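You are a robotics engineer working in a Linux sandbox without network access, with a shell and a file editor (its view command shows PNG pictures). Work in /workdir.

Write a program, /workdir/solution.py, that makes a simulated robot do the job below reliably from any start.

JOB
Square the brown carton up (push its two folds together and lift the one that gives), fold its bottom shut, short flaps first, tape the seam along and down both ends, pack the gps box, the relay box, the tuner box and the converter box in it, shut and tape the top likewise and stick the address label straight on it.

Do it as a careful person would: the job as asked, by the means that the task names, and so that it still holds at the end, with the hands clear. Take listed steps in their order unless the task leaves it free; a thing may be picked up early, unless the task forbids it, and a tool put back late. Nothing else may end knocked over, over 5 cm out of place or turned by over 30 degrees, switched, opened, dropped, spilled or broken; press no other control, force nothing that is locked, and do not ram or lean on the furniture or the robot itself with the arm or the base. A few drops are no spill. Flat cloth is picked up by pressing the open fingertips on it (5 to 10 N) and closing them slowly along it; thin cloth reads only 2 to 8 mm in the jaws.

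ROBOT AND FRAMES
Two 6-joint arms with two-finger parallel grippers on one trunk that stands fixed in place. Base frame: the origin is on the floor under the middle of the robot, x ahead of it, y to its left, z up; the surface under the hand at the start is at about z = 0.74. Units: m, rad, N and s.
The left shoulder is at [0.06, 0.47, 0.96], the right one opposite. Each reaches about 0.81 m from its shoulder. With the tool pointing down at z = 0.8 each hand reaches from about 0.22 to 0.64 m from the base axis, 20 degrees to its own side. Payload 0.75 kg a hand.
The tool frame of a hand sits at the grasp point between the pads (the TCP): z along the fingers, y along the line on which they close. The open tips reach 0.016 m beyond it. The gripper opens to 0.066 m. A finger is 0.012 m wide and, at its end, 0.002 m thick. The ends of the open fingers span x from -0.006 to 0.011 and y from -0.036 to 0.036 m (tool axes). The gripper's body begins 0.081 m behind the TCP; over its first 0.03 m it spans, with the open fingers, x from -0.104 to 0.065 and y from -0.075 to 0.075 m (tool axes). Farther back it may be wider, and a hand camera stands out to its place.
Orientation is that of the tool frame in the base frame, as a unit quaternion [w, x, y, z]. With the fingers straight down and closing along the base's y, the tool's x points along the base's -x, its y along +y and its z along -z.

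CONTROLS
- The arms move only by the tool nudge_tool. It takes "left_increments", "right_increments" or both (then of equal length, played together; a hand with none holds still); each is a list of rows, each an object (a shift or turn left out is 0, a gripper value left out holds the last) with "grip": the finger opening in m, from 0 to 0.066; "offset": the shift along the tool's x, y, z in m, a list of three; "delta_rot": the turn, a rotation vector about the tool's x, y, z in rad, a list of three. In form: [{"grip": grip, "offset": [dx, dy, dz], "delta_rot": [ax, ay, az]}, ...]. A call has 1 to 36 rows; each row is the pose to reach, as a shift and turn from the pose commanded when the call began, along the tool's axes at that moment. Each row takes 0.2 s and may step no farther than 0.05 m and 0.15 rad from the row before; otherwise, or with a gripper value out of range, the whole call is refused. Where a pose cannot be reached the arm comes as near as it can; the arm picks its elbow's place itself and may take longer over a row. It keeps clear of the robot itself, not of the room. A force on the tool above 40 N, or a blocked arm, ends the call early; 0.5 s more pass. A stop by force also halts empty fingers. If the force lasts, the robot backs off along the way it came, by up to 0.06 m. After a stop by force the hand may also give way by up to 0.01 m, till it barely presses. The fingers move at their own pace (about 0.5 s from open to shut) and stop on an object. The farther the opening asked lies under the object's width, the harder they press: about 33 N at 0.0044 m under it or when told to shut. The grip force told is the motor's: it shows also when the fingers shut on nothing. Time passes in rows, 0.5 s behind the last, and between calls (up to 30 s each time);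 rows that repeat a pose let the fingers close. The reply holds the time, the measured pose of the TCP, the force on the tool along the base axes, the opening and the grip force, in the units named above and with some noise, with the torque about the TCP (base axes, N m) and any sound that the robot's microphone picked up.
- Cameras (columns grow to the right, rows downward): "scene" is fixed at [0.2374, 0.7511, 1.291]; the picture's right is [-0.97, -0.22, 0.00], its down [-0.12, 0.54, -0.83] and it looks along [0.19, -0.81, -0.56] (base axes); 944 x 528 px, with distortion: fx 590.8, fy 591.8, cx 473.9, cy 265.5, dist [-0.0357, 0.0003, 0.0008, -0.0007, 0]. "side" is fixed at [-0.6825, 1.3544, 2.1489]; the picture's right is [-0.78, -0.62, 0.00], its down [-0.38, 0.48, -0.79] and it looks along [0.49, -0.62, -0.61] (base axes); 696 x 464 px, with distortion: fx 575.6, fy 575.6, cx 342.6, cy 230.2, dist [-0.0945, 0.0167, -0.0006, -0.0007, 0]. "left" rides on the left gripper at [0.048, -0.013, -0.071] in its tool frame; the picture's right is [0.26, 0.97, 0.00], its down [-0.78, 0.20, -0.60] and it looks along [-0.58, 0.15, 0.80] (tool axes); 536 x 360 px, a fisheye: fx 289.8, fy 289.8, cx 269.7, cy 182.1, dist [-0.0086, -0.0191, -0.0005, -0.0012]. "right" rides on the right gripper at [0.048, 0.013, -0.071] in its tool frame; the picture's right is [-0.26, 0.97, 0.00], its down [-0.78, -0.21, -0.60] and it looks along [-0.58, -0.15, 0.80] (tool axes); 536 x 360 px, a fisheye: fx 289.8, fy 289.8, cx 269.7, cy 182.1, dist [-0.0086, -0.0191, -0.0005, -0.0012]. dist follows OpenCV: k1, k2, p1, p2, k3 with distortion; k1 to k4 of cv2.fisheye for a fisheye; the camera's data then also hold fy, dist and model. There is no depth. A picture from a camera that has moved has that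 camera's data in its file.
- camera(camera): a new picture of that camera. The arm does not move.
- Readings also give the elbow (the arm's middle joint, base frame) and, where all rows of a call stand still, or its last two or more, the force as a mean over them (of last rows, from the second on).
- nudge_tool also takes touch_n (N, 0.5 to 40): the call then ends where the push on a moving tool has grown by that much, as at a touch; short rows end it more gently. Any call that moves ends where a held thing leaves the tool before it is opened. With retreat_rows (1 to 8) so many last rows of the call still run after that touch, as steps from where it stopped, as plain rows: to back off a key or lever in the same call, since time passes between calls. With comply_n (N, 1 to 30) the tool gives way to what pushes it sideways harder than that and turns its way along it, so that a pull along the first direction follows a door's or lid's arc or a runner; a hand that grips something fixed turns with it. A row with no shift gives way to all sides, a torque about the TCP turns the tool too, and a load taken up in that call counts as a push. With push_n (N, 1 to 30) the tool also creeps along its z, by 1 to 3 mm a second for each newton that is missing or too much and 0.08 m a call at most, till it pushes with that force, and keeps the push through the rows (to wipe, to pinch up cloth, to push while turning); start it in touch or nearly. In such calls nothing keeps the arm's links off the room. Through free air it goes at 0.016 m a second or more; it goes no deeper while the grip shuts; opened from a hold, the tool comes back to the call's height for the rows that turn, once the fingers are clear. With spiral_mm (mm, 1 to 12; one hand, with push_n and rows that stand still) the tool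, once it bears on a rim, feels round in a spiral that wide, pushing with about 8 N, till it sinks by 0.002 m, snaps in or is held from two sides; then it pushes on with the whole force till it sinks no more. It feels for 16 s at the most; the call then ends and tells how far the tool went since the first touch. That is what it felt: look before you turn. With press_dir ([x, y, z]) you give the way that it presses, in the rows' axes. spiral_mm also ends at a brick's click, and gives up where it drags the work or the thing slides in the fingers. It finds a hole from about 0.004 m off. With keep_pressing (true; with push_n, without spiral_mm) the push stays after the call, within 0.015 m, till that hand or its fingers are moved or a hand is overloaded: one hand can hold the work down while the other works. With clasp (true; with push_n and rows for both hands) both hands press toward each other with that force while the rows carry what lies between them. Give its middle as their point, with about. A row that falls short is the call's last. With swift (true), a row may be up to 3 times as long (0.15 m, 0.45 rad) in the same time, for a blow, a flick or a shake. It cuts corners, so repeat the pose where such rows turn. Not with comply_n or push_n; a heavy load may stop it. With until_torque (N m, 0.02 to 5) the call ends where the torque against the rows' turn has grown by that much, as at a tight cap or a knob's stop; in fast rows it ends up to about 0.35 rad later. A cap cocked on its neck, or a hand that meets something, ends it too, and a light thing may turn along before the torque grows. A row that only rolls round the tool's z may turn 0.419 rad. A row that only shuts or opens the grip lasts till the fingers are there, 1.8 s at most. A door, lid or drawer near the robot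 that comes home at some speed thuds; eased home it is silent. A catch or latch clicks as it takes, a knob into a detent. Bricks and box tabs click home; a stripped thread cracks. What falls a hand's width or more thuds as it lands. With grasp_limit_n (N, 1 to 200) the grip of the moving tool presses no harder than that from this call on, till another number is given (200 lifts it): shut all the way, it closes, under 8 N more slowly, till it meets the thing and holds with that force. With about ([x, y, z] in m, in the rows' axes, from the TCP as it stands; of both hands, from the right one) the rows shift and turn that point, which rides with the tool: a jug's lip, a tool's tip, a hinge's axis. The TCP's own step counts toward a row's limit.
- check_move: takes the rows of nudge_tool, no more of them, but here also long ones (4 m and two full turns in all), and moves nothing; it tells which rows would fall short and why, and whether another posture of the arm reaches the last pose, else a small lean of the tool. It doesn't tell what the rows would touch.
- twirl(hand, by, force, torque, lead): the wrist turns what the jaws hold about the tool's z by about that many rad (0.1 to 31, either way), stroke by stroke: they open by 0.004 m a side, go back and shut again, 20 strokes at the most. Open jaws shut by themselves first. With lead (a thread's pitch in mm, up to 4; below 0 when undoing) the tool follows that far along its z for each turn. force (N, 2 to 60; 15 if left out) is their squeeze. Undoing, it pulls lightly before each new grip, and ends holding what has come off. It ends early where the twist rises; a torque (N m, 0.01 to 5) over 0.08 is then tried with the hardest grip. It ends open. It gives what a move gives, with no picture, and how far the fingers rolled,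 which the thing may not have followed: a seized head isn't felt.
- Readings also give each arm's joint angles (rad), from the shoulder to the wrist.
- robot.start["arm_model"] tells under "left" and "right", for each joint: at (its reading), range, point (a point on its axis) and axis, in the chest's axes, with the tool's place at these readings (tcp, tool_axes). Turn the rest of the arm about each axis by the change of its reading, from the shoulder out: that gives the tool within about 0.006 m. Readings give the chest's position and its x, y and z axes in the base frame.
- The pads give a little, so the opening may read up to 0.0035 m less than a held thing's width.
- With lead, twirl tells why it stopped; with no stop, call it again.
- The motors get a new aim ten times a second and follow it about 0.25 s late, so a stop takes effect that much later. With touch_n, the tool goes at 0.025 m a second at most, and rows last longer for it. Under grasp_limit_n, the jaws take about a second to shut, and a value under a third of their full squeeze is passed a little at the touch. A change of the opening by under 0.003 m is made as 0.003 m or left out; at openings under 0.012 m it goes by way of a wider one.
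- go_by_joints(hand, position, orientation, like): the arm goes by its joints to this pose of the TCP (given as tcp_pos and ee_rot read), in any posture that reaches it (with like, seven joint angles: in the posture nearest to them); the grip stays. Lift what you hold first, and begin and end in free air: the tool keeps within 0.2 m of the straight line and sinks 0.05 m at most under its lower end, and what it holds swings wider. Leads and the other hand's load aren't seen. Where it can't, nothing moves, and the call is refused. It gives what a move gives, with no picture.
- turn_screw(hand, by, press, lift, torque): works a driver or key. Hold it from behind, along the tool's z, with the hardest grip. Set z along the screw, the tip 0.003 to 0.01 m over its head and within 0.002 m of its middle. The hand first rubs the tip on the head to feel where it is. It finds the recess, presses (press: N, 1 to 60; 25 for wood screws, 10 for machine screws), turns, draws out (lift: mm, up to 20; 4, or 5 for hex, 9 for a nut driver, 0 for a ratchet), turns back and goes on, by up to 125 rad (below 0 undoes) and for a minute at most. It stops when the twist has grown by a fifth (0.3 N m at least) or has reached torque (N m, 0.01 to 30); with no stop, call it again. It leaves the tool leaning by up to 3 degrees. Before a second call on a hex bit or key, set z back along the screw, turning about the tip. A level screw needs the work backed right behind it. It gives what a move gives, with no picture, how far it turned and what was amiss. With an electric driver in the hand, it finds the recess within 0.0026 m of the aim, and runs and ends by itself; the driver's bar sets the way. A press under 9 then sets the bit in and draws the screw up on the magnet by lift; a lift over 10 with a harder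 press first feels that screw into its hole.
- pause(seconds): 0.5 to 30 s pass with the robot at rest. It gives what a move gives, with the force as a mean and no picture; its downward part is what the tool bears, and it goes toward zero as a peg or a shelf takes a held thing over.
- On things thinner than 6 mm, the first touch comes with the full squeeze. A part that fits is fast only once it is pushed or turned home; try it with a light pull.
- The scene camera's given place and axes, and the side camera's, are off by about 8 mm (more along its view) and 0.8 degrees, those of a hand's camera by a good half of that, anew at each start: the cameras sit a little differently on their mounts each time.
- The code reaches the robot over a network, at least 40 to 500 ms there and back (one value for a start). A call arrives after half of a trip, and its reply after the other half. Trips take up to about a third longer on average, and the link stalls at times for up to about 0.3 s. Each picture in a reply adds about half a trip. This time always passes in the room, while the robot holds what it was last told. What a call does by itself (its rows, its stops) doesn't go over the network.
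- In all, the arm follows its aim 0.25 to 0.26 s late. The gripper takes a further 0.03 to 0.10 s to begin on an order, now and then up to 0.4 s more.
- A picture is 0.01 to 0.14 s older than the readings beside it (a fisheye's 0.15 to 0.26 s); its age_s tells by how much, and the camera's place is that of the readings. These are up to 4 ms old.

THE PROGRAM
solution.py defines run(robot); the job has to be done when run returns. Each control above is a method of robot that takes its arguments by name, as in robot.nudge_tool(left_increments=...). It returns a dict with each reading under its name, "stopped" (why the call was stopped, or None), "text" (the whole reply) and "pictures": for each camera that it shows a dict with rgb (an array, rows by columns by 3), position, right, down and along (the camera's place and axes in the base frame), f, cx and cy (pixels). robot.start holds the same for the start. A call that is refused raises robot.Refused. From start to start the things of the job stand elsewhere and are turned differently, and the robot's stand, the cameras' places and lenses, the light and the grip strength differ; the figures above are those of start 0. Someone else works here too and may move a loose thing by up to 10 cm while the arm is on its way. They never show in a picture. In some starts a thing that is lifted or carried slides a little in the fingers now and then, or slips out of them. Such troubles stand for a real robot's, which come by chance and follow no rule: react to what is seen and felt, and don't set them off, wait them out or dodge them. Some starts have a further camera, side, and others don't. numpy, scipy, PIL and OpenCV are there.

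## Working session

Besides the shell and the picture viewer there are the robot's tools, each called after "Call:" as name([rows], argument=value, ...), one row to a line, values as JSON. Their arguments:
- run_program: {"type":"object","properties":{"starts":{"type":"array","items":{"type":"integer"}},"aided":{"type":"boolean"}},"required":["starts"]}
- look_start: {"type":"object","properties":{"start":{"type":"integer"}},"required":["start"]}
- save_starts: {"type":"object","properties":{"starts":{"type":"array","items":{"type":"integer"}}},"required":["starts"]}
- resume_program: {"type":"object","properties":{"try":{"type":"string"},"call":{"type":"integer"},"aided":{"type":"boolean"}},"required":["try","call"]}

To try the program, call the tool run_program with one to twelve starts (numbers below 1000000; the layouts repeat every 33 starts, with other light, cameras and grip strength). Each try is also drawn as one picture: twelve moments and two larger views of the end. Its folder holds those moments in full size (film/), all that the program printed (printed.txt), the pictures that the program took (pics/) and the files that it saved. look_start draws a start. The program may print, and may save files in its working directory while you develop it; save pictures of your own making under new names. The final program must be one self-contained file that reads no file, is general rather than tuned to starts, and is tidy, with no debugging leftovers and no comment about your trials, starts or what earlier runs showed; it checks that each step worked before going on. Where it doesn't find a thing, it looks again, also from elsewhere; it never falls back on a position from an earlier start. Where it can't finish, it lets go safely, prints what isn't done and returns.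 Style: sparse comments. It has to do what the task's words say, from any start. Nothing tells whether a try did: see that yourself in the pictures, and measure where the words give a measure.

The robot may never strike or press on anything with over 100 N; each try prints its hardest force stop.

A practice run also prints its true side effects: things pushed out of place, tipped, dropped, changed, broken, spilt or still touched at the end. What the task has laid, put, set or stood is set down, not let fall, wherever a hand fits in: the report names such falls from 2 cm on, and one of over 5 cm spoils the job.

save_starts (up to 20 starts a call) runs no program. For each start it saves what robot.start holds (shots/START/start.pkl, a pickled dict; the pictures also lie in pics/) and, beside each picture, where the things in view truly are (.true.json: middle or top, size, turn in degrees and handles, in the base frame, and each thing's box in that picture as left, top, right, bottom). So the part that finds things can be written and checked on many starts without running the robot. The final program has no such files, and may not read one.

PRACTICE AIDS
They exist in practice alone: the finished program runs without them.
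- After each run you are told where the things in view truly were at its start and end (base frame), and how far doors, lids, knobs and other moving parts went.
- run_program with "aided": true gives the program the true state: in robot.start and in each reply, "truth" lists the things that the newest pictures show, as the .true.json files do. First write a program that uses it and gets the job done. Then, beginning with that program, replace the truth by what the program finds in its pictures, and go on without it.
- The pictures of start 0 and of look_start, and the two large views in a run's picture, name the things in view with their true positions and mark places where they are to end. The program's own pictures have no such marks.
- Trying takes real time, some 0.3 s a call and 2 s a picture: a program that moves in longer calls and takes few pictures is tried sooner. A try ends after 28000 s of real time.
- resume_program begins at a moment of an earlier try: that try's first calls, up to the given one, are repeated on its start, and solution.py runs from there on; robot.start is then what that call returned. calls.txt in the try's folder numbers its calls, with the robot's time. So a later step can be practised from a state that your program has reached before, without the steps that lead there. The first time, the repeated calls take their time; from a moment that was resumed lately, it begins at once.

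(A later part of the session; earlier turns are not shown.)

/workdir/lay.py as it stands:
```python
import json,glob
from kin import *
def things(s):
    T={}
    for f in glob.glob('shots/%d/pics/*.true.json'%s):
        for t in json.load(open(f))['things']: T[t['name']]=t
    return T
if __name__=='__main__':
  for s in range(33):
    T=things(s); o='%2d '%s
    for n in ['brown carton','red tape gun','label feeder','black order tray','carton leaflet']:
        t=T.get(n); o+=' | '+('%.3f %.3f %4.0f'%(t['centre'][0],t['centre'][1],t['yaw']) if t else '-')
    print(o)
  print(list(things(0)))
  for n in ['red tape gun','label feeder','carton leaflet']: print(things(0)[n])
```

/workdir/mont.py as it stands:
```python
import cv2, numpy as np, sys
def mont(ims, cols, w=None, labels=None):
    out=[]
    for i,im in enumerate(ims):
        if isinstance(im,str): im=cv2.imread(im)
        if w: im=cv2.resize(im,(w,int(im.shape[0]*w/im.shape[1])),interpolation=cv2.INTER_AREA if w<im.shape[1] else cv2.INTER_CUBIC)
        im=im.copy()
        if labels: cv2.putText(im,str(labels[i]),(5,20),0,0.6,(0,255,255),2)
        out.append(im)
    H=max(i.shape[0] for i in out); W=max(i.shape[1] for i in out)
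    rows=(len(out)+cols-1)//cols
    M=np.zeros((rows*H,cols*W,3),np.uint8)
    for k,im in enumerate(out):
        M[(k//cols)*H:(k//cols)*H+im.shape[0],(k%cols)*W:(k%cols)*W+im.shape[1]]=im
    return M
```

Call:
resume_program(try="044_start34", call=29, aided=true)

```text
start 34: the program ran to its end; ended at 80 s after 12 calls; force stops 0; side effects: none; picture: runs/045_start34/film.png
truly, at the start (base frame, m): brown carton middle [0.462, 0.041, 0.742], turned -86.0 degrees; gps box middle [0.508, 0.296, 0.76], turned 106.0 degrees; brown carton inside top [0.418, 0.038, 0.818], turned -86.0 degrees; relay box middle [0.475, 0.381, 0.757], turned 106.0 degrees; tuner box middle [0.39, 0.26, 0.756], turned 106.0 degrees; converter box middle [0.358, 0.347, 0.762], turned 106.0 degrees; address label middle [0.334, -0.519, 0.815], turned -104.0 degrees; brown carton back bottom flap middle [0.385, -0.115, 0.751], turned to 0.0 degrees (shut 90.0, open 0.0); brown carton front bottom flap middle [0.373, 0.034, 0.742], turned to 0.0 degrees (shut 90.0, open 0.0); brown carton left bottom flap middle [0.375, 0.07, 0.748], turned to 0.0 degrees (shut 90.0, open 0.0); brown carton right bottom flap middle [0.392, -0.15, 0.744], turned to -0.0 degrees (shut 90.0, open 0.0); black order tray middle [0.43, 0.321, 0.747], turned 106.0 degrees; brown carton back wall middle [0.474, -0.108, 0.751], turned to 178.0 degrees (shut 90.0, open 0.0); brown carton left wall middle [0.459, 0.076, 0.748], turned to 2.0 degrees (shut 90.0, open 0.0); brown carton left top flap middle [0.544, 0.083, 0.748], turned to 0.0 degrees (shut 90.0, open 0.0); brown carton back top flap middle [0.562, -0.101, 0.751], turned to 0.0 degrees (shut 90.0, open 0.0)
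truly, at the end (base frame, m): brown carton middle [0.387, -0.024, 0.742], turned -92.0 degrees; gps box middle [0.508, 0.296, 0.76], turned 106.0 degrees; brown carton inside top [0.342, -0.022, 0.818], turned -92.0 degrees; relay box middle [0.475, 0.381, 0.757], turned 106.0 degrees; tuner box middle [0.39, 0.26, 0.756], turned 106.0 degrees; converter box middle [0.358, 0.347, 0.762], turned 106.0 degrees; address label middle [0.334, -0.519, 0.815], turned -104.0 degrees; brown carton left wall middle [0.39, 0.066, 0.816], turned to 72.6 degrees (shut 90.0, open 0.0); brown carton right top flap middle [0.466, -0.161, 0.815], turned to 0.0 degrees (shut 90.0, open 0.0); brown carton left top flap middle [0.475, 0.063, 0.816], turned to 0.0 degrees (shut 90.0, open 0.0); brown carton right wall middle [0.382, -0.158, 0.815], turned to 72.6 degrees (shut 90.0, open 0.0); brown carton left bottom flap middle [0.305, 0.069, 0.816], turned to 0.0 degrees (shut 90.0, open 0.0); red tape gun middle [0.431, -0.305, 0.769], turned -2.0 degrees; brown carton back top flap middle [0.474, -0.071, 0.889], turned to 0.1 degrees (shut 90.0, open 0.0); brown carton back wall middle [0.385, -0.068, 0.889], turned to 107.4 degrees (shut 90.0, open 0.0); brown carton right bottom flap middle [0.297, -0.154, 0.815], turned to 0.0 degrees (shut 90.0, open 0.0)
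truly, parts that move: brown carton back bottom flap turns from 90 (shut) to 0 (open) degrees: 0 at the start, 0 to 0.1 on the way, 0.1 at the end; brown carton front bottom flap turns from 90 (shut) to 0 (open) degrees: 0 at the start, 0 to 0.1 on the way, 0 at the end; brown carton left bottom flap turns from 90 (shut) to 0 (open) degrees: 0 at the start, 0 to 0 on the way, 0 at the end; brown carton right bottom flap turns from 90 (shut) to 0 (open) degrees: -0 at the start, -0 to -0 on the way, 0 at the end; brown carton back wall turns from 90 (shut) to 0 (open) degrees: 178 at the start, 45 to 178 on the way, 107.4 at the end; brown carton left wall turns from 90 (shut) to 0 (open) degrees: 2 at the start, 2 to 135 on the way, 72.6 at the end; brown carton left top flap turns from 90 (shut) to 0 (open) degrees: 0 at the start, 0 to 0 on the way, 0 at the end; brown carton back top flap turns from 90 (shut) to 0 (open) degrees: 0 at the start, 0 to 0.1 on the way, 0.1 at the end
by [32 t64] l1,2,-3 F3,-3,0 r0,0,0 F4,1,-2 | lw=85 rw=85 [0.41, -0.031, 0.742] y-86.0 t0
beside [35 t68] l-1,1,-1 F-1,1,1 r-3,-1,-2 F1,0,1 | lw=85 rw=85 [0.41, -0.031, 0.742] y-86.0 t0
clasped [36 t70] l3,3,1 F-3,9,2 r3,-1,3 F-2,-7,1 | lw=86 rw=86 [0.413, -0.03, 0.742] y-83.0 t0
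lifted [37 t71] l11,10,2 F0,3,-4 r9,-8,3 F-1,-2,-4 | lw=69 rw=69 [0.417, -0.019, 0.77] y-80.0 t15
turned [38 t76] l7,7,0 F-3,3,2 r13,-13,3 F-6,-3,1 | lw=52 rw=52 [0.383, -0.005, 0.773] y-95.0 t17
set [39 t78] l7,7,0 F-4,4,1 r12,-13,3 F-6,-3,1 | lw=51 rw=51 [0.381, -0.016, 0.773] y-95.0 t17
let go [40 t80] l3,-1,6 F2,-1,-3 r4,2,8 F4,2,-2 | lw=73 rw=73 [0.387, -0.024, 0.742] y-92.0 t0
```

```bash
cd /workdir && cat > fv.py <<'EOF'
import sys,glob,cv2
from mont import *
# fv.py run idx,idx.. cols x0 y0 x1 y1 zoom
run=sorted(glob.glob('runs/%s*'%sys.argv[1]))[-1]; f=sorted(glob.glob(run+'/film/*.png'))
f=[f[int(i)] for i in sys.argv[2].split(',')]; c=int(sys.argv[3]); x0,y0,x1,y1=map(int,sys.argv[4:8]); z=float(sys.argv[8])
print(cv2.imread(f[0]).shape)
cv2.imwrite('v/a.png',mont([cv2.resize((255*(cv2.imread(x)[y0:y1,x0:x1]/255.)**0.7).astype('uint8'),None,fx=z,fy=z,interpolation=cv2.INTER_CUBIC) for x in f],c,None,[x.split('/')[-1][:-4] for x in f]))
EOF
ls runs/045*/film; python3 fv.py 045 6,7,8,9,10,11 3 220 40 480 260 2
```

```text
00_10s.png
01_19s.png
02_25s.png
03_33s.png
04_39s.png
05_45s.png
06_54s.png
07_64s.png
08_70s.png
09_76s.png
10_80s.png
11_80s.png
(400, 640, 3)
```

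View /workdir/v/a.png

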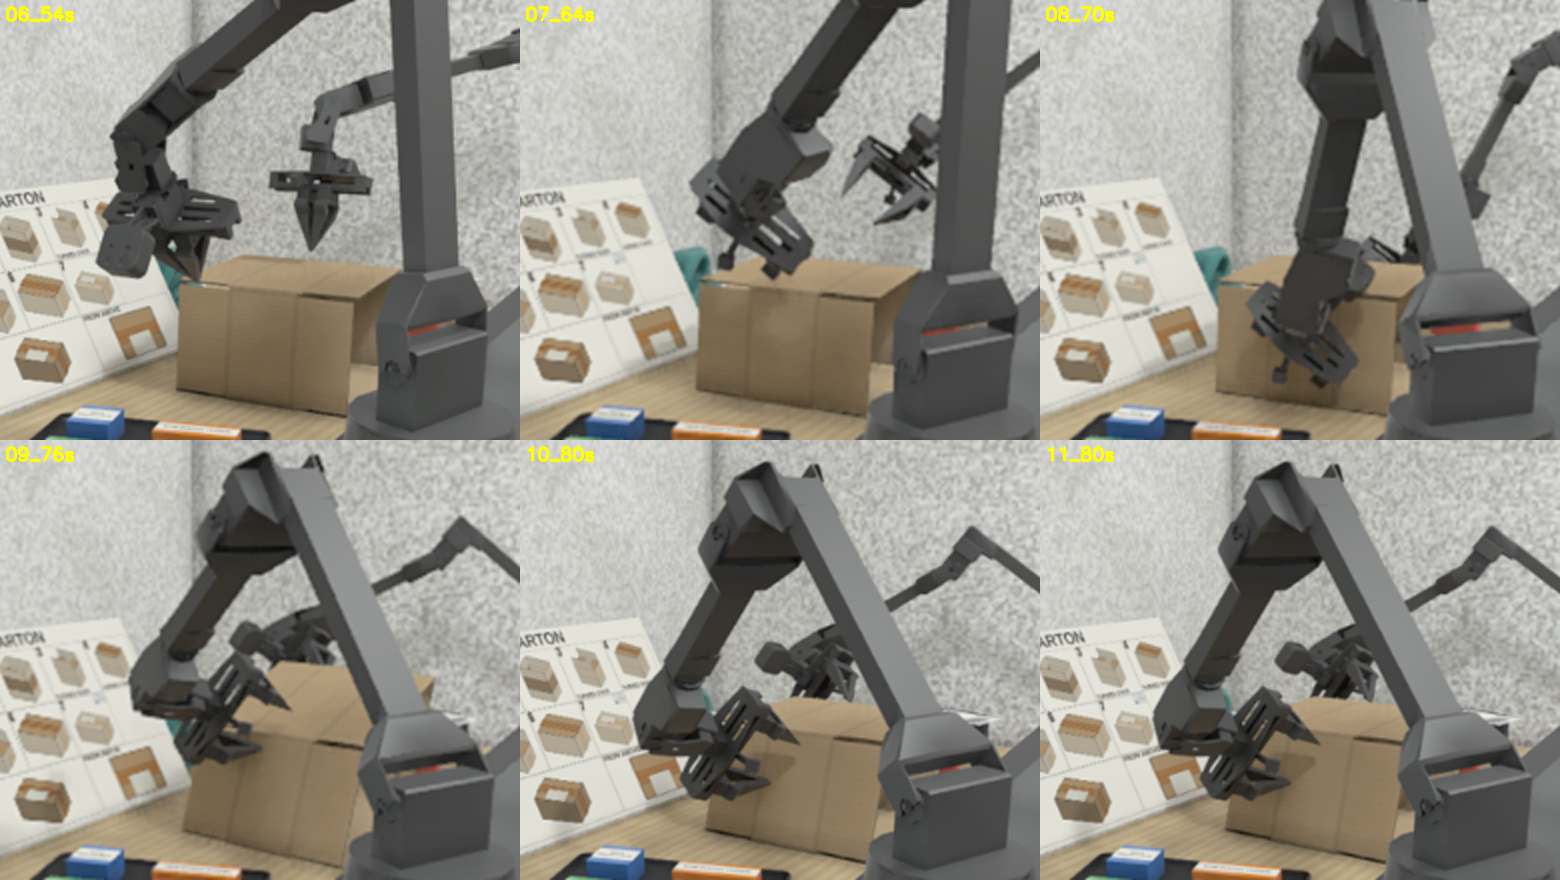

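```bash
cd /workdir; ls; cat core.py
```

```text
an1.py
ba0.py
ba1.py
ba2.py
ba3.py
cam.py
core.py
dev.py
dry.py
e1.py
e2.py
e3.py
e4.py
e5.py
e6.py
fv.py
kin.py
lay.py
lib0.py
lib1.py
mk
mont.py
pics
pl.py
pv.py
runs
shots
solution.py
st1.py
start0
v
from collections import namedtuple

import cv2
import numpy as np
from numpy.linalg import norm
from scipy.spatial.transform import Rotation

HANDS = ("left", "right")
UP = np.array([0.0, 0.0, 1.0])


class Failed(Exception):
    pass


# ---------------------------------------------------------------- geometry

def vec(*a):
    return np.array(a, float)


def unit(v):
    return v / norm(v, axis=-1, keepdims=True)


def wrap(deg, period=360):
    return (deg + period / 2) % period - period / 2


def cos(deg):
    return np.cos(np.radians(deg))


def sin(deg):
    return np.sin(np.radians(deg))


def rot(v):
    return cv2.Rodrigues(np.asarray(v, float))[0]


def rotvec(R):
    return Rotation.from_matrix(R).as_rotvec()


def Rx(deg):
    c, s = cos(deg), sin(deg)
    return np.array([[1, 0, 0], [0, c, -s], [0, s, c]])


def Ry(deg):
    c, s = cos(deg), sin(deg)
    return np.array([[c, 0, s], [0, 1, 0], [-s, 0, c]])


def Rz(deg):
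    c, s = cos(deg), sin(deg)
    return np.array([[c, -s, 0], [s, c, 0], [0, 0, 1]])


def pose(p=(0, 0, 0), R=np.eye(3)):
    T = np.eye(4)
    T[:3, :3], T[:3, 3] = R, p
    return T


def inv(T):
    return pose(-T[:3, :3].T @ T[:3, 3], T[:3, :3].T)


def apply(T, points):
    return np.asarray(points, float) @ T[:3, :3].T + T[:3, 3]


def shifted(T, d):
    return pose(T[:3, 3] + d, T[:3, :3])


def heading(v):
    return np.degrees(np.arctan2(v[1], v[0]))


def blend(A, B, t):
    Ra = A[:3, :3]
    return pose(A[:3, 3] * (1 - t) + B[:3, 3] * t, Ra @ rot(rotvec(Ra.T @ B[:3, :3]) * t))


def gap(A, B):
    return norm(A[:3, 3] - B[:3, 3]), norm(rotvec(A[:3, :3].T @ B[:3, :3]))


def pointing(azimuth, pitch, roll=0):
    """Tool attitude; at roll 0 the jaws close level and the camera is underneath."""
    return Rz(azimuth) @ Ry(pitch + 90) @ Rz(roll)


def tips_at(p, R, side=0.0):
    """Tool pose that puts the finger ends, or a point `side` along the jaws from them, at p."""
    return pose(p - R @ vec(0, side, TIP), R)


# -------------------------------------------------------------- kinematics

SIDE = {"left": -1, "right": 1}
SHOULDER = {"left": vec(0.06, 0.47, 0.96), "right": vec(0.06, -0.47, 0.96)}
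UPPER, FORE, HAND = np.hypot(0.3, 0.05955), 0.3, 0.1997
CRANK = np.arctan2(0.05955, 0.3)
LOW = vec(-3.05, -1.81, 0.04, -3.05, -1.83, -3.05)
HIGH = vec(3.05, 1.22, 3.10, 3.05, 2.19, 3.05)
TIP, OPEN = 0.016, 0.066
# Where the soft joints come to rest beside their aim: under gravity, and by friction.
SAG = vec(0, 0.013, 0.011, 0, -0.002, 0)
DRAG = vec(0.0022, 0.0095, 0.008, 0.002, 0.004, 0.003)
STIFF = vec(70, 265, 225, 90, 200, 10)
NO_PUSH = np.zeros(3)


def forward(hand, q):
    s, d = SIDE[hand], np.degrees(q)
    waist = Rz(s * d[0])
    elbow = SHOULDER[hand] + UPPER * waist @ vec(np.sin(q[1] + CRANK), 0, np.cos(q[1] + CRANK))
    fore = waist @ Ry(d[1] + d[2] - 90)
    R = fore @ Rx(s * d[3]) @ Ry(d[4]) @ Rx(s * d[5]) @ Ry(90)
    return pose(elbow + FORE * fore[:, 0] + HAND * R[:, 2], R)


def inverse(hand, T, flip=1):
    s, R = SIDE[hand], T[:3, :3]
    w = T[:3, 3] - HAND * R[:, 2] - SHOULDER[hand]
    d = norm(w)
    if not 0.08 < d < UPPER + FORE - 0.002:
        return None
    yaw = np.arctan2(w[1], w[0])
    q1 = np.arccos(w[2] / d) - np.arccos((UPPER ** 2 + d * d - FORE ** 2) / (2 * UPPER * d)) - CRANK
    q2 = np.pi + CRANK - np.arccos((UPPER ** 2 + FORE ** 2 - d * d) / (2 * UPPER * FORE))
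    M = (Rz(np.degrees(yaw)) @ Ry(np.degrees(q1 + q2) - 90)).T @ R @ Ry(-90)
    return vec(s * yaw, q1, q2, s * np.arctan2(flip * M[1, 0], -flip * M[2, 0]),
               flip * np.arccos(np.clip(M[0, 0], -1, 1)), s * np.arctan2(flip * M[0, 1], flip * M[0, 2]))


def jacobian(hand, q):
    """How the finger ends move with each joint."""
    def tips(q):
        return apply(forward(hand, q), (0, 0, TIP))
    return np.column_stack([(tips(q + d) - tips(q - d)) / 2e-4 for d in 1e-4 * np.eye(6)])


class Arm:
    """One arm. Poses are true ones: the readings corrected by `offsets` and `shift`."""

    def __init__(self, hand):
        self.hand, self.flip = hand, 1
        self.offsets, self.shift = np.zeros(6), np.zeros(3)
        self.trim, self.slip, self.push = np.zeros(6), np.zeros(6), NO_PUSH
        self.mount = self.read = self.aim = self.sent = self.width = self.force = None

    def true_pose(self, q):
        return shifted(forward(self.hand, q + self.offsets), self.shift)

    def joints(self, T, flip=0):
        q = inverse(self.hand, shifted(T, -self.shift), flip or self.flip)
        if q is None:
            return None
        q = q - self.offsets
        return q if np.all(q > LOW + 0.02) and np.all(q < HIGH - 0.02) else None

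    def need(self, T):
        q = self.joints(T)
        if q is None:
            raise Failed("the %s hand cannot reach %s" % (self.hand, T[:3, 3].round(3)))
        return q

    @property
    def at(self):
        return self.true_pose(self.read)

    @property
    def goal(self):
        return self.true_pose(self.aim)

    @property
    def lag(self):
        return self.goal[:3, 3] - self.at[:3, 3]

    def command(self, q, push=NO_PUSH):
        """The pose to send so that the arm stands at q and bears on the work with `push`."""
        self.slip = np.clip(self.slip + (q - self.aim) / 0.004, -1, 1)
        self.aim, self.push = q, push
        bend = jacobian(self.hand, q).T @ push / STIFF if push.any() else 0
        return forward(self.hand, q - SAG + DRAG * self.slip + self.trim + bend)


Way = namedtuple("Way", "pose grip push", defaults=(None, NO_PUSH))


class Bot:
    def __init__(self, robot):
        self.robot = robot
        self.arm = {h: Arm(h) for h in HANDS}
        self.left, self.right = self.arm["left"], self.arm["right"]
        self.take(robot.start)
        for h in HANDS:
            self.sync(h)

    def take(self, reply):
        self.reply = reply
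        for h, arm in self.arm.items():
            arm.read = np.delete(reply[h + "_joint angles"], 2)
            arm.width = reply[h + "_gripper_width"]
            arm.force = np.array(reply[h + "_ft_force"])

    def sync(self, hand):
        """Rows count from the commanded pose, so give the arm a known one where it stands."""
        arm = self.arm[hand]
        arm.aim, arm.slip, arm.trim = arm.read, np.zeros(6), np.zeros(6)
        arm.flip = 1 if arm.read[4] + arm.offsets[4] > 0 else -1
        arm.sent = arm.command(arm.read)
        x, y, z, w = Rotation.from_matrix(arm.sent[:3, :3]).as_quat().tolist()
        self.take(self.robot.go_by_joints(hand=hand, position=arm.sent[:3, 3].tolist(), orientation=[w, x, y, z],
                                          like=np.insert(arm.read, 2, 0).tolist()))

    def play(self, rows):
        """rows: for each hand, equally many (joints, grip, push)."""
        for first in range(0, len(next(iter(rows.values()))), 36):
            call = {}
            for h, part in rows.items():
                arm, base = self.arm[h], inv(self.arm[h].sent)
                call[h + "_increments"] = out = []
                for q, grip, push in part[first:first + 36]:
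                    arm.sent = arm.command(q, push)
                    step = base @ arm.sent
                    out.append({"offset": step[:3, 3].tolist(), "delta_rot": rotvec(step[:3, :3]).tolist()})
                    if grip is not None:
                        out[-1]["grip"] = float(grip)
            self.take(self.robot.nudge_tool(**call))
            why = self.reply["stopped"] or next((k for k in self.reply if "out of reach" in k), None)
            if why:
                for h in rows:
                    self.sync(h)
                raise Failed(why)

    def move(self, speed=0.17, by_joints=0, hold=1, **paths):
        """Each hand gets a pose, a Way or a list of them; the hands pass their waypoints together.
        With by_joints they go by their joints, and its sign tells which way the wrist is to bend."""
        for h in paths if by_joints else ():
            self.arm[h].flip = by_joints
        paths = {h: [w if isinstance(w, Way) else Way(w) for w in (p if isinstance(p, list) else [p])]
                 for h, p in paths.items()}
        rows = {h: [(self.arm[h].aim, None, self.arm[h].push)] for h in paths}
        for k in range(max(map(len, paths.values()))):
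            ends = {h: p[min(k, len(p) - 1)] for h, p in paths.items()}
            legs = {h: self.leg(self.arm[h], rows[h][-1][0], w.pose, by_joints) for h, w in ends.items()}
            n = max(self.rows_needed(self.arm[h], legs[h], speed) + int(norm(w.push - rows[h][-1][2]) / 3)
                    for h, w in ends.items())
            for h, w in ends.items():
                was = rows[h][-1][2]
                rows[h] += [(legs[h](t), w.grip, was + (w.push - was) * t) for t in np.arange(1, n + 1) / n]
        self.play({h: r[1:] + r[-1:] * hold for h, r in rows.items()})

    @staticmethod
    def leg(arm, q0, T, by_joints):
        q1, T0 = arm.need(T), arm.true_pose(q0)
        if by_joints:
            return lambda t: q0 + (q1 - q0) * t
        return lambda t: arm.need(blend(T0, T, t))

    @staticmethod
    def rows_needed(arm, leg, speed):
        qs = [leg(t) for t in np.linspace(0, 1, 7)]
        Ts = [forward(arm.hand, q) for q in qs]
        far, turn = 6 * np.max([gap(a, b) for a, b in zip(Ts, Ts[1:])], axis=0)
        swing = 6 * np.abs(np.diff(qs, axis=0)).max()
        if swing > 6 * 2.5:
            raise Failed("the %s wrist would pass its limit" % arm.hand)
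        return max(1, int(np.ceil(max(far / (0.2 * speed), turn / 0.11, swing / 0.2) - 0.05)))

    def settle(self, *hands, tol=0.001):
        """In free air, trim away what is left between aim and reading."""
        for _ in range(2):
            arms = [self.arm[h] for h in hands if norm(self.arm[h].lag) > tol]
            for arm in arms:
                arm.trim = np.clip(arm.trim + 0.8 * (arm.aim - arm.read), -0.03, 0.03)
            if arms:
                self.play({arm.hand: [(arm.aim, None, NO_PUSH)] * 2 for arm in arms})
```

```bash
cd /workdir; cat dev.py; cat st1.py; cat e6.py; cat mk; cat dry.py
```

```text
# ------------------------------------------------------------ development only
import pickle, glob, traceback
np.set_printoptions(precision=4, suppress=True, linewidth=200)
CAL34 = {'left': (vec(1.5, 1.2, -2.2, 15., -17.3, 32.) / 1000, vec(0, 0.0005, 0.0016)),
         'right': (vec(-1.8, -2.4, -1.8, -12.8, 7.9, 40.7) / 1000, vec(0, 0.002, -0.0016))}
TRUTH = {}
STATES = []


import io
class Pk(pickle.Pickler):
    def persistent_id(s, o): return o.__name__ if isinstance(o, type) and globals().get(o.__name__) is o and o.__module__ == __name__ else None
class Upk(pickle.Unpickler):
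    def persistent_load(s, n): return globals()[n]
def dumps(o):
    f = io.BytesIO(); Pk(f, 2).dump(o); return f.getvalue()
def loads(d): return Upk(io.BytesIO(d)).load()


class Spy:
    def __init__(s, robot):
        s.r, s.start, s.Refused, s.n, s.t = robot, robot.start, robot.Refused, 0, 0
        s.note(robot.start)

    def note(s, r):
        for t in r.get('truth', []): TRUTH[t['name']] = t
        s.fresh = r.get('truth', [])
        s.t = r.get('t', s.t)

    def __getattr__(s, k):
        def call(**kw):
            r = getattr(s.r, k)(**kw); s.n += 1; s.note(r)
            extra = {k: v for k, v in r.items() if k not in s.start and 'allow a turn' not in k and 'mean' not in k and 'so far' not in k}
            if extra and k == 'nudge_tool': print('EXTRA', extra)
            return r
        return call


def short(name):
    return ''.join('k' if w == 'back' else w[0] for w in name.split()[2:])


def show(b, tag='', hands=HANDS):
    o = '%s [%d t%.0f]' % (tag, b.robot.n, b.robot.t)
    for h in hands:
        a = b.arm[h]; o += ' %s%d,%d,%d F%d,%d,%d' % (h[0], *(a.lag * 1000).round(), *a.force.round())
        if np.abs(a.aim - a.read).max() > 0.15: o += ' dq%s' % (a.aim - a.read).round(2)
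    T = sorted(b.robot.fresh, key=lambda t: t['name'])
    o += ' | ' + ' '.join('%s=%.0f' % (short(t['name']), t['now']) for t in T if 'now' in t and abs(t['now']) > 1.5 and short(t['name']) not in ('kw',))
    print(o, *['%s y%s t%s' % (t['centre'], t['yaw'], t['tilt']) for t in T if t['name'] == 'brown carton'])
    r = b.robot; b.robot = None; rep = b.reply; b.reply = None
    STATES.append((r.n, tag, dumps(b.__dict__), dict(TRUTH))); b.robot, b.reply = r, rep


def snap(b, *names):
    for n in names: b.robot.camera(camera=n)


def fresh(robot, cls=None):
    b = (cls or Bot)(Spy(robot))
    for h in HANDS: b.arm[h].offsets, b.arm[h].shift = CAL34[h]
    return b


def resumed(robot, run, n, cls=None):
    S = pickle.load(open(glob.glob('/workdir/runs/%s*/states.pkl' % run)[0], 'rb'))
    STATES.extend(e for e in S if e[0] <= n); e = STATES[-1]; assert e[0] == n, [x[0] for x in S]
    b = object.__new__(cls or Bot); b.__dict__.update(loads(e[2])); TRUTH.update(e[3])
    b.robot = Spy(robot); b.robot.n = n; b.reply = robot.start
    for a in b.arm.values(): a.push = getattr(a, 'push', NO_PUSH); a.flip = getattr(a, 'flip', 1)
    return b


def safe(f):
    def run(robot):
        try: f(robot)
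        except Exception: t = traceback.format_exc().splitlines(); print([l.split()[-3] + l.split()[-1] for l in t if 'solution.py' in l], t[-1])
        finally: pickle.dump(STATES, open('states.pkl', 'wb'))
    return run


def carton_truth():
    t = TRUTH['brown carton']; c = t['centre']
    return pose((c[0], c[1], 0.74), Rz(t['yaw'] + 90))
CORNER = vec(0.0105, 0, TIP)
def edge(p, R): return pose(p - R @ CORNER, R)
def cp(T): return apply(T, CORNER)
def cz(a): return cp(a.at)[2]
def creep(b, h, z):
    a = b.arm[h]
    for _ in range(7):
        e = z - cz(a)
        if e < 0.0005: break
        b.move(speed=0.03, **{h: shifted(a.goal, UP * min(0.8 * e, 0.004))})
def square(b):
    R = b.right
    C = carton_truth(); Y = C[:3, 1]
    def L(y, z, p=78.5): return C @ edge(vec(0, y, z), pointing(-90, p, 180))
    def Rt(y, z, p=83): return C @ edge(vec(0.005, y, z), pointing(90, p, 180))
    b.move(left=shifted(b.left.goal, UP * 0.05), right=shifted(b.right.goal, UP * 0.05))
    b.move(by_joints=1, left=Way(L(0.116, 0.08), 0), right=Way(Rt(-0.266, 0.08), 0))
    b.move(left=L(0.116, 0.02), right=Rt(-0.266, 0.02))
    b.move(speed=0.04, left=Way(L(0.116, 0.004), push=-UP * 7), right=Rt(-0.266, 0.005)); show(b, 'down')
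    b.move(speed=0.03, right=Way(Rt(-0.25, 0.005), push=Y * 4)); show(b, 'close up')
    y0 = apply(inv(C), cp(R.at))[1]
    c = 0.0042
    b.move(speed=0.04, right=[Rt(y0 - 0.004, 0.006), Way(Rt(y0 - 0.004, 0.001), push=-UP * 3)]); show(b, 'table')
    z0 = cz(R)
    b.move(speed=0.03, right=shifted(R.goal, UP * (c + z0 - cp(R.goal)[2] - 0.003)))
    creep(b, 'right', z0 + c)
    b.play({'right': [(R.aim + vec(0.05 * t, 0, 0, 0, 0, 0), None, NO_PUSH) for t in (0.2, 0.4, 0.6, 0.8, 1, 1)]}); show(b, 'preload'); print(cz(R) - z0)
    _, y0, z0 = apply(inv(C), cp(R.at))
    def arc(a, s=0, p=83, f=5):
        return Way(Rt(y0 + 0.15 * (1 - cos(a)) - s, z0 + 0.15 * sin(a) - 0.005 + 0.003 * min(a / 45, 1), p), push=(Y * cos(a) - UP * sin(a)) * f)
    GL = b.left.goal
    span = lambda: norm(cp(R.at) - cp(b.left.at))
    b.move(speed=0.04, right=[Way(R.at, push=Y * 7), Way(arc(12).pose, push=Y * 8)]); d0 = span()
    for a, f in ((12, 20), (28, 20)):
        b.move(speed=0.04, hold=2, right=Way(arc(a).pose, push=(Y - UP * sin(a / 2)) * f), left=Way(GL, push=-UP * 4 - Y * (f - 8) * 0.7)); show(b, 'push %d %.1f' % (f, (d0 - span()) * 1000))
    if d0 - span() < 0.006 and b.right.force.any() and "Fake" not in str(b.robot.r): return
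    b.move(speed=0.06, right=arc(30, f=7), left=Way(L(0.116, 0.007, 75), push=-Y * 6)); show(b, 'arc30')
    s = 0.09
    def stop(a, s, p, up=0.0): return Way(L(0.116 - s - up * cos(a), 0.007 + up * sin(a), p), push=-Y * 7 * (cos(a) + 0.4 * sin(a)))
    b.move(speed=0.06, right=[arc(40, 0.02, 83, 7), arc(52, 0.045, 80, 7), arc(64, 0.07, 77, 7)], left=[stop(40, 0.02, 73), stop(52, 0.045, 73), stop(64, 0.07, 68)]); show(b, 'arc64')
    b.move(speed=0.06, right=[arc(80, s, 75, 8)], left=[stop(80, s, 55, 0.02)]); show(b, 'arc80')
    b.move(left=[L(0.16 - s, 0.06, 55), L(0.26 - s, 0.2, 55)], right=arc(90, s, 75, 8)); show(b, 'left away')
    b.move(speed=0.06, right=[arc(105, s, 75, 7), arc(120, s, 75, 4)]); show(b, 'arc120')
    b.move(speed=0.06, hold=12, right=[arc(135, s, 75, 4)]); show(b, 'arc135')
    b.move(speed=0.08, right=[shifted(arc(120, s, 75, 0).pose, UP * 0.005), shifted(arc(100, s, 75, 0).pose, UP * 0.03)]); show(b, 'off')

def clasp(K, phi, half, f=0.0, lean=35):
    out = {}
    for h, s in (('left', 1), ('right', -1)):
        R = Ry(phi) @ pointing(-90 * s, lean, 0)
        out[h] = Way(K @ pose(vec(0, s * half, 0) - R @ vec(-0.0055, 0, TIP), R), OPEN, -s * f * K[:3, 1])
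    return out
def both(ways): return {h: [w[h] for w in ways] for h in HANDS}
def turn(b, K0, K1, a0, a1, top):
    b.move(by_joints=-1, **clasp(shifted(K0, UP * 0.15), a0, 0.2)); show(b, 'by')
    b.move(**both([clasp(K0, a0, 0.135)])); b.settle(*HANDS); show(b, 'beside')
    b.move(speed=0.05, **both([clasp(K0, a0, 0.1135), clasp(K0, a0, 0.1135, 7)])); show(b, 'clasped')
    def at(t):
        K = blend(K0, K1, t); K[2, 3] = top; return clasp(K, a0 + (a1 - a0) * t, 0.1135, 7)
    b.move(speed=0.1, **both([at(0)])); show(b, 'lifted')
    b.move(speed=0.1, **both([at(t) for t in np.linspace(0, 1, 7)[1:]])); show(b, 'turned')
    b.move(speed=0.05, **clasp(K1, a1, 0.1135, 7)); show(b, 'set')
    b.move(speed=0.05, **both([clasp(K1, a1, 0.1135, 0), clasp(K1, a1, 0.14)])); show(b, 'let go')
@safe
def run(robot):
    b = resumed(robot, '044', 29); snap(b, 'scene')
    C = carton_truth(); th = TRUTH['brown carton left wall']['now']
    K0 = C @ pose((0, -0.075 * cos(th), 0.0035 + 0.075 * sin(th)))
    K1 = pose((0.43, -0.06, 0.74 + 0.1265 + 0.002), Rz(10))
    b.move(right=shifted(b.right.goal, vec(0, -0.15, 0.05)))
    turn(b, K0, K1, -35, 55, 0.74 + 0.16); snap(b, 'scene')
#!/bin/bash
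cat core.py dev.py $@ > solution.py
# kinematic dry run of solution.py:  dry.py [run call]
import sys,pickle,glob,runpy,numpy as np,os
G=runpy.run_path('/workdir/solution.py'); globals().update(G)
class Fake:
    class Refused(Exception): pass
    def __init__(s):
        s.start=pickle.load(open('/workdir/shots/1/start.pkl','rb')); s.t=0
        import lay; s.truth=list(lay.things(1).values())
        s.q={h:np.delete(s.start[h+'_joint angles'],2) for h in HANDS}; s.g={h:0.066 for h in HANDS}
        s.cmd={h:forward(h,s.q[h]) for h in HANDS}
        if len(sys.argv)>2:
            e=[e for e in pickle.load(open(glob.glob('/workdir/runs/%s*/states.pkl'%sys.argv[1])[0],'rb')) if e[0]<=int(sys.argv[2])][-1]
            d=loads(e[2]); s.truth=list(e[3].values())
            for h in HANDS: s.q[h]=d['arm'][h].read; s.cmd[h]=d['arm'][h].sent
        s.start=s.reply()
    def reply(s):
        r=dict(s.start); r.update(t=s.t,truth=s.truth,stopped=None)
        for h in HANDS: r[h+'_joint angles']=np.insert(s.q[h],2,0).tolist(); r[h+'_gripper_width']=s.g[h]
        return r
    def go(s,h,T):
        c=[inverse(h,T,f) for f in (1,-1)]
        if c[0] is None: print('DRY out of reach',h,T[:3,3]); return
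        q=min(c,key=lambda q:np.abs(q-s.q[h]).sum())+SAG
        if np.abs(q-s.q[h]).max()>0.3: print('DRY jump',h,s.q[h],q)
        s.q[h]=q; s.cmd[h]=T
    def go_by_joints(s,hand,position,orientation,like):
        w,x,y,z=orientation; s.go(hand,pose(position,Rotation.from_quat([x,y,z,w]).as_matrix())); s.t+=1; return s.reply()
    def nudge_tool(s,**k):
        for h in HANDS:
            rows=k.get(h+'_increments'); T0=s.cmd[h]
            for r in rows or []:
                T=T0@pose(r['offset'],rot(r['delta_rot'])); d=gap(T,s.cmd[h])
                if d[0]>0.05 or d[1]>0.15: print('DRY row too long',h,d)
                s.go(h,T); s.g[h]=r.get('grip',s.g[h])
            if rows: n=len(rows)
        s.t+=n*0.2+0.7; return s.reply()
    def camera(s,**k): return s.reply()
    def pause(s,**k): return s.reply()
f=Fake(); os.chdir('/tmp'); run(f)
```

View /workdir/start0/pics/000_scene.png

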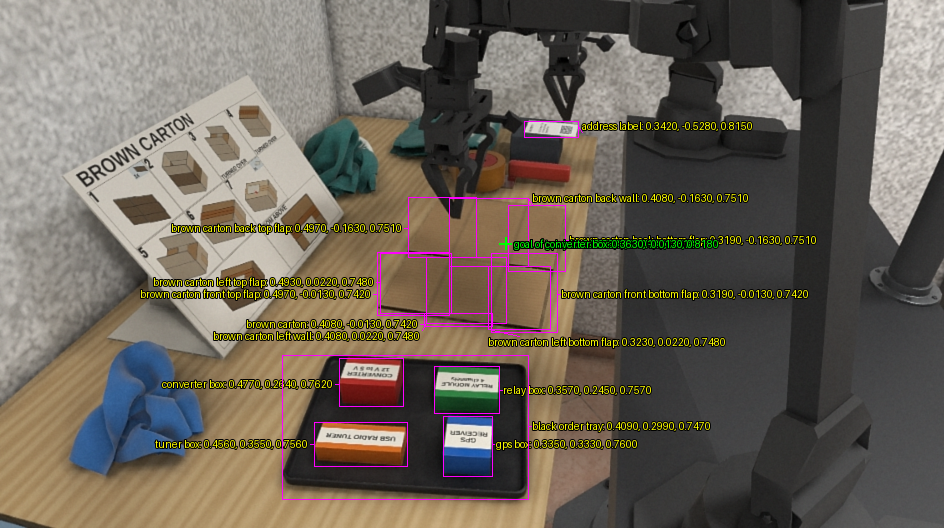

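```bash
cd /workdir; cat runs/045_start34/printed.txt; ls runs/045_start34 runs/045_start34/film; cat runs/045_start34/calls.txt | tail -12 | cut -c1-200; python3 -c "
import lay
for k,v in lay.things(1).items(): print(k, {a:b for a,b in v.items() if a not in ('name','box')})
"
```

```text
by [32 t64] l1,2,-3 F3,-3,0 r0,0,0 F4,1,-2 | lw=85 rw=85 [0.41, -0.031, 0.742] y-86.0 t0
beside [35 t68] l-1,1,-1 F-1,1,1 r-3,-1,-2 F1,0,1 | lw=85 rw=85 [0.41, -0.031, 0.742] y-86.0 t0
clasped [36 t70] l3,3,1 F-3,9,2 r3,-1,3 F-2,-7,1 | lw=86 rw=86 [0.413, -0.03, 0.742] y-83.0 t0
lifted [37 t71] l11,10,2 F0,3,-4 r9,-8,3 F-1,-2,-4 | lw=69 rw=69 [0.417, -0.019, 0.77] y-80.0 t15
turned [38 t76] l7,7,0 F-3,3,2 r13,-13,3 F-6,-3,1 | lw=52 rw=52 [0.383, -0.005, 0.773] y-95.0 t17
set [39 t78] l7,7,0 F-4,4,1 r12,-13,3 F-6,-3,1 | lw=51 rw=51 [0.381, -0.016, 0.773] y-95.0 t17
let go [40 t80] l3,-1,6 F2,-1,-3 r4,2,8 F4,2,-2 | lw=73 rw=73 [0.387, -0.024, 0.742] y-92.0 t0
runs/045_start34:
calls.txt
film
film.png
pics
printed.txt
solution.py
states.pkl

runs/045_start34/film:
00_10s.png
01_19s.png
02_25s.png
03_33s.png
04_39s.png
05_45s.png
06_54s.png
07_64s.png
08_70s.png
09_76s.png
10_80s.png
11_80s.png
30 54.0 s camera
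31 55.8 s nudge_tool
32 63.6 s nudge_tool
33 65.6 s nudge_tool
34 66.6 s nudge_tool
35 67.5 s nudge_tool
36 69.5 s nudge_tool
37 71.3 s nudge_tool
38 75.9 s nudge_tool
39 77.5 s nudge_tool
40 79.5 s nudge_tool
41 79.6 s camera
brown carton {'centre': [0.462, 0.041, 0.742], 'size': [0.22, 0.101, 0.004], 'yaw': -86.0, 'tilt': 0, 'foot_top_z': [0.74, 0.743]}
gps box {'centre': [0.508, 0.296, 0.76], 'size': [0.056, 0.052, 0.032], 'yaw': 106.0, 'tilt': 0, 'foot_top_z': [0.744, 0.776]}
brown carton inside {'top': [0.418, 0.038, 0.818], 'size': [0.208, 0.138], 'yaw': -86.0}
relay box {'centre': [0.475, 0.381, 0.757], 'size': [0.052, 0.078, 0.026], 'yaw': 106.0, 'tilt': 0, 'foot_top_z': [0.744, 0.77]}
tuner box {'centre': [0.39, 0.26, 0.756], 'size': [0.036, 0.098, 0.024], 'yaw': 106.0, 'tilt': 0, 'foot_top_z': [0.744, 0.768]}
converter box {'centre': [0.358, 0.347, 0.762], 'size': [0.046, 0.07, 0.036], 'yaw': 106.0, 'tilt': 0, 'foot_top_z': [0.744, 0.78]}
address label {'centre': [0.335, -0.519, 0.815], 'size': [0.076, 0.114, 0.0], 'yaw': -104.0, 'tilt': 0, 'foot_top_z': [0.814, 0.816]}
black order tray {'centre': [0.43, 0.321, 0.747], 'size': [0.2, 0.27, 0.014], 'yaw': 106.0, 'tilt': 0, 'foot_top_z': [0.74, 0.754]}
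brown carton left bottom flap {'centre': [0.375, 0.07, 0.748], 'handles': [[0.347, 0.044, 0.749]], 'moves': 'turns', 'axis': [0.08, -1.0, 0.03], 'pivot': [0.413, 0.073, 0.748], 'now': 0.0, 'shut_open': [90.0, 0.0]}
brown carton left wall {'centre': [0.459, 0.076, 0.748], 'moves': 'turns', 'axis': [-1.0, -0.08, 0.0], 'pivot': [0.465, 0.002, 0.749], 'now': 2.0, 'shut_open': [90.0, 0.0]}
brown carton front bottom flap {'centre': [0.373, 0.034, 0.742], 'handles': [[0.341, 0.068, 0.742]], 'moves': 'turns', 'axis': [-0.08, 1.0, 0.0], 'pivot': [0.412, 0.037, 0.742], 'now': 0.0, 'shut_open': [90.0, 0.0]}
brown carton left top flap {'centre': [0.544, 0.083, 0.748], 'handles': [[0.574, 0.085, 0.748]], 'moves': 'turns', 'axis': [-0.08, 1.0, -0.03], 'pivot': [0.506, 0.08, 0.748], 'now': 0.0, 'shut_open': [90.0, 0.0]}
brown carton back bottom flap {'centre': [0.385, -0.115, 0.751], 'handles': [[0.358, -0.153, 0.751]], 'moves': 'turns', 'axis': [0.08, -1.0, 0.0], 'pivot': [0.423, -0.112, 0.751], 'now': 0.0, 'shut_open': [90.0, 0.0]}
brown carton front top flap {'centre': [0.551, 0.048, 0.742], 'handles': [[0.58, 0.051, 0.742]], 'moves': 'turns', 'axis': [0.08, -1.0, 0.0], 'pivot': [0.513, 0.045, 0.742], 'now': 0.0, 'shut_open': [90.0, 0.0]}
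brown carton back wall {'centre': [0.474, -0.108, 0.751], 'moves': 'turns', 'axis': [-1.0, -0.08, 0.0], 'pivot': [0.482, -0.218, 0.749], 'now': 178.0, 'shut_open': [90.0, 0.0]}
red tape gun {'centre': [0.431, -0.304, 0.769], 'size': [0.307, 0.125, 0.058], 'yaw': -2.0, 'tilt': 0, 'foot_top_z': [0.74, 0.798], 'handles': [[0.337, -0.318, 0.769]]}
```

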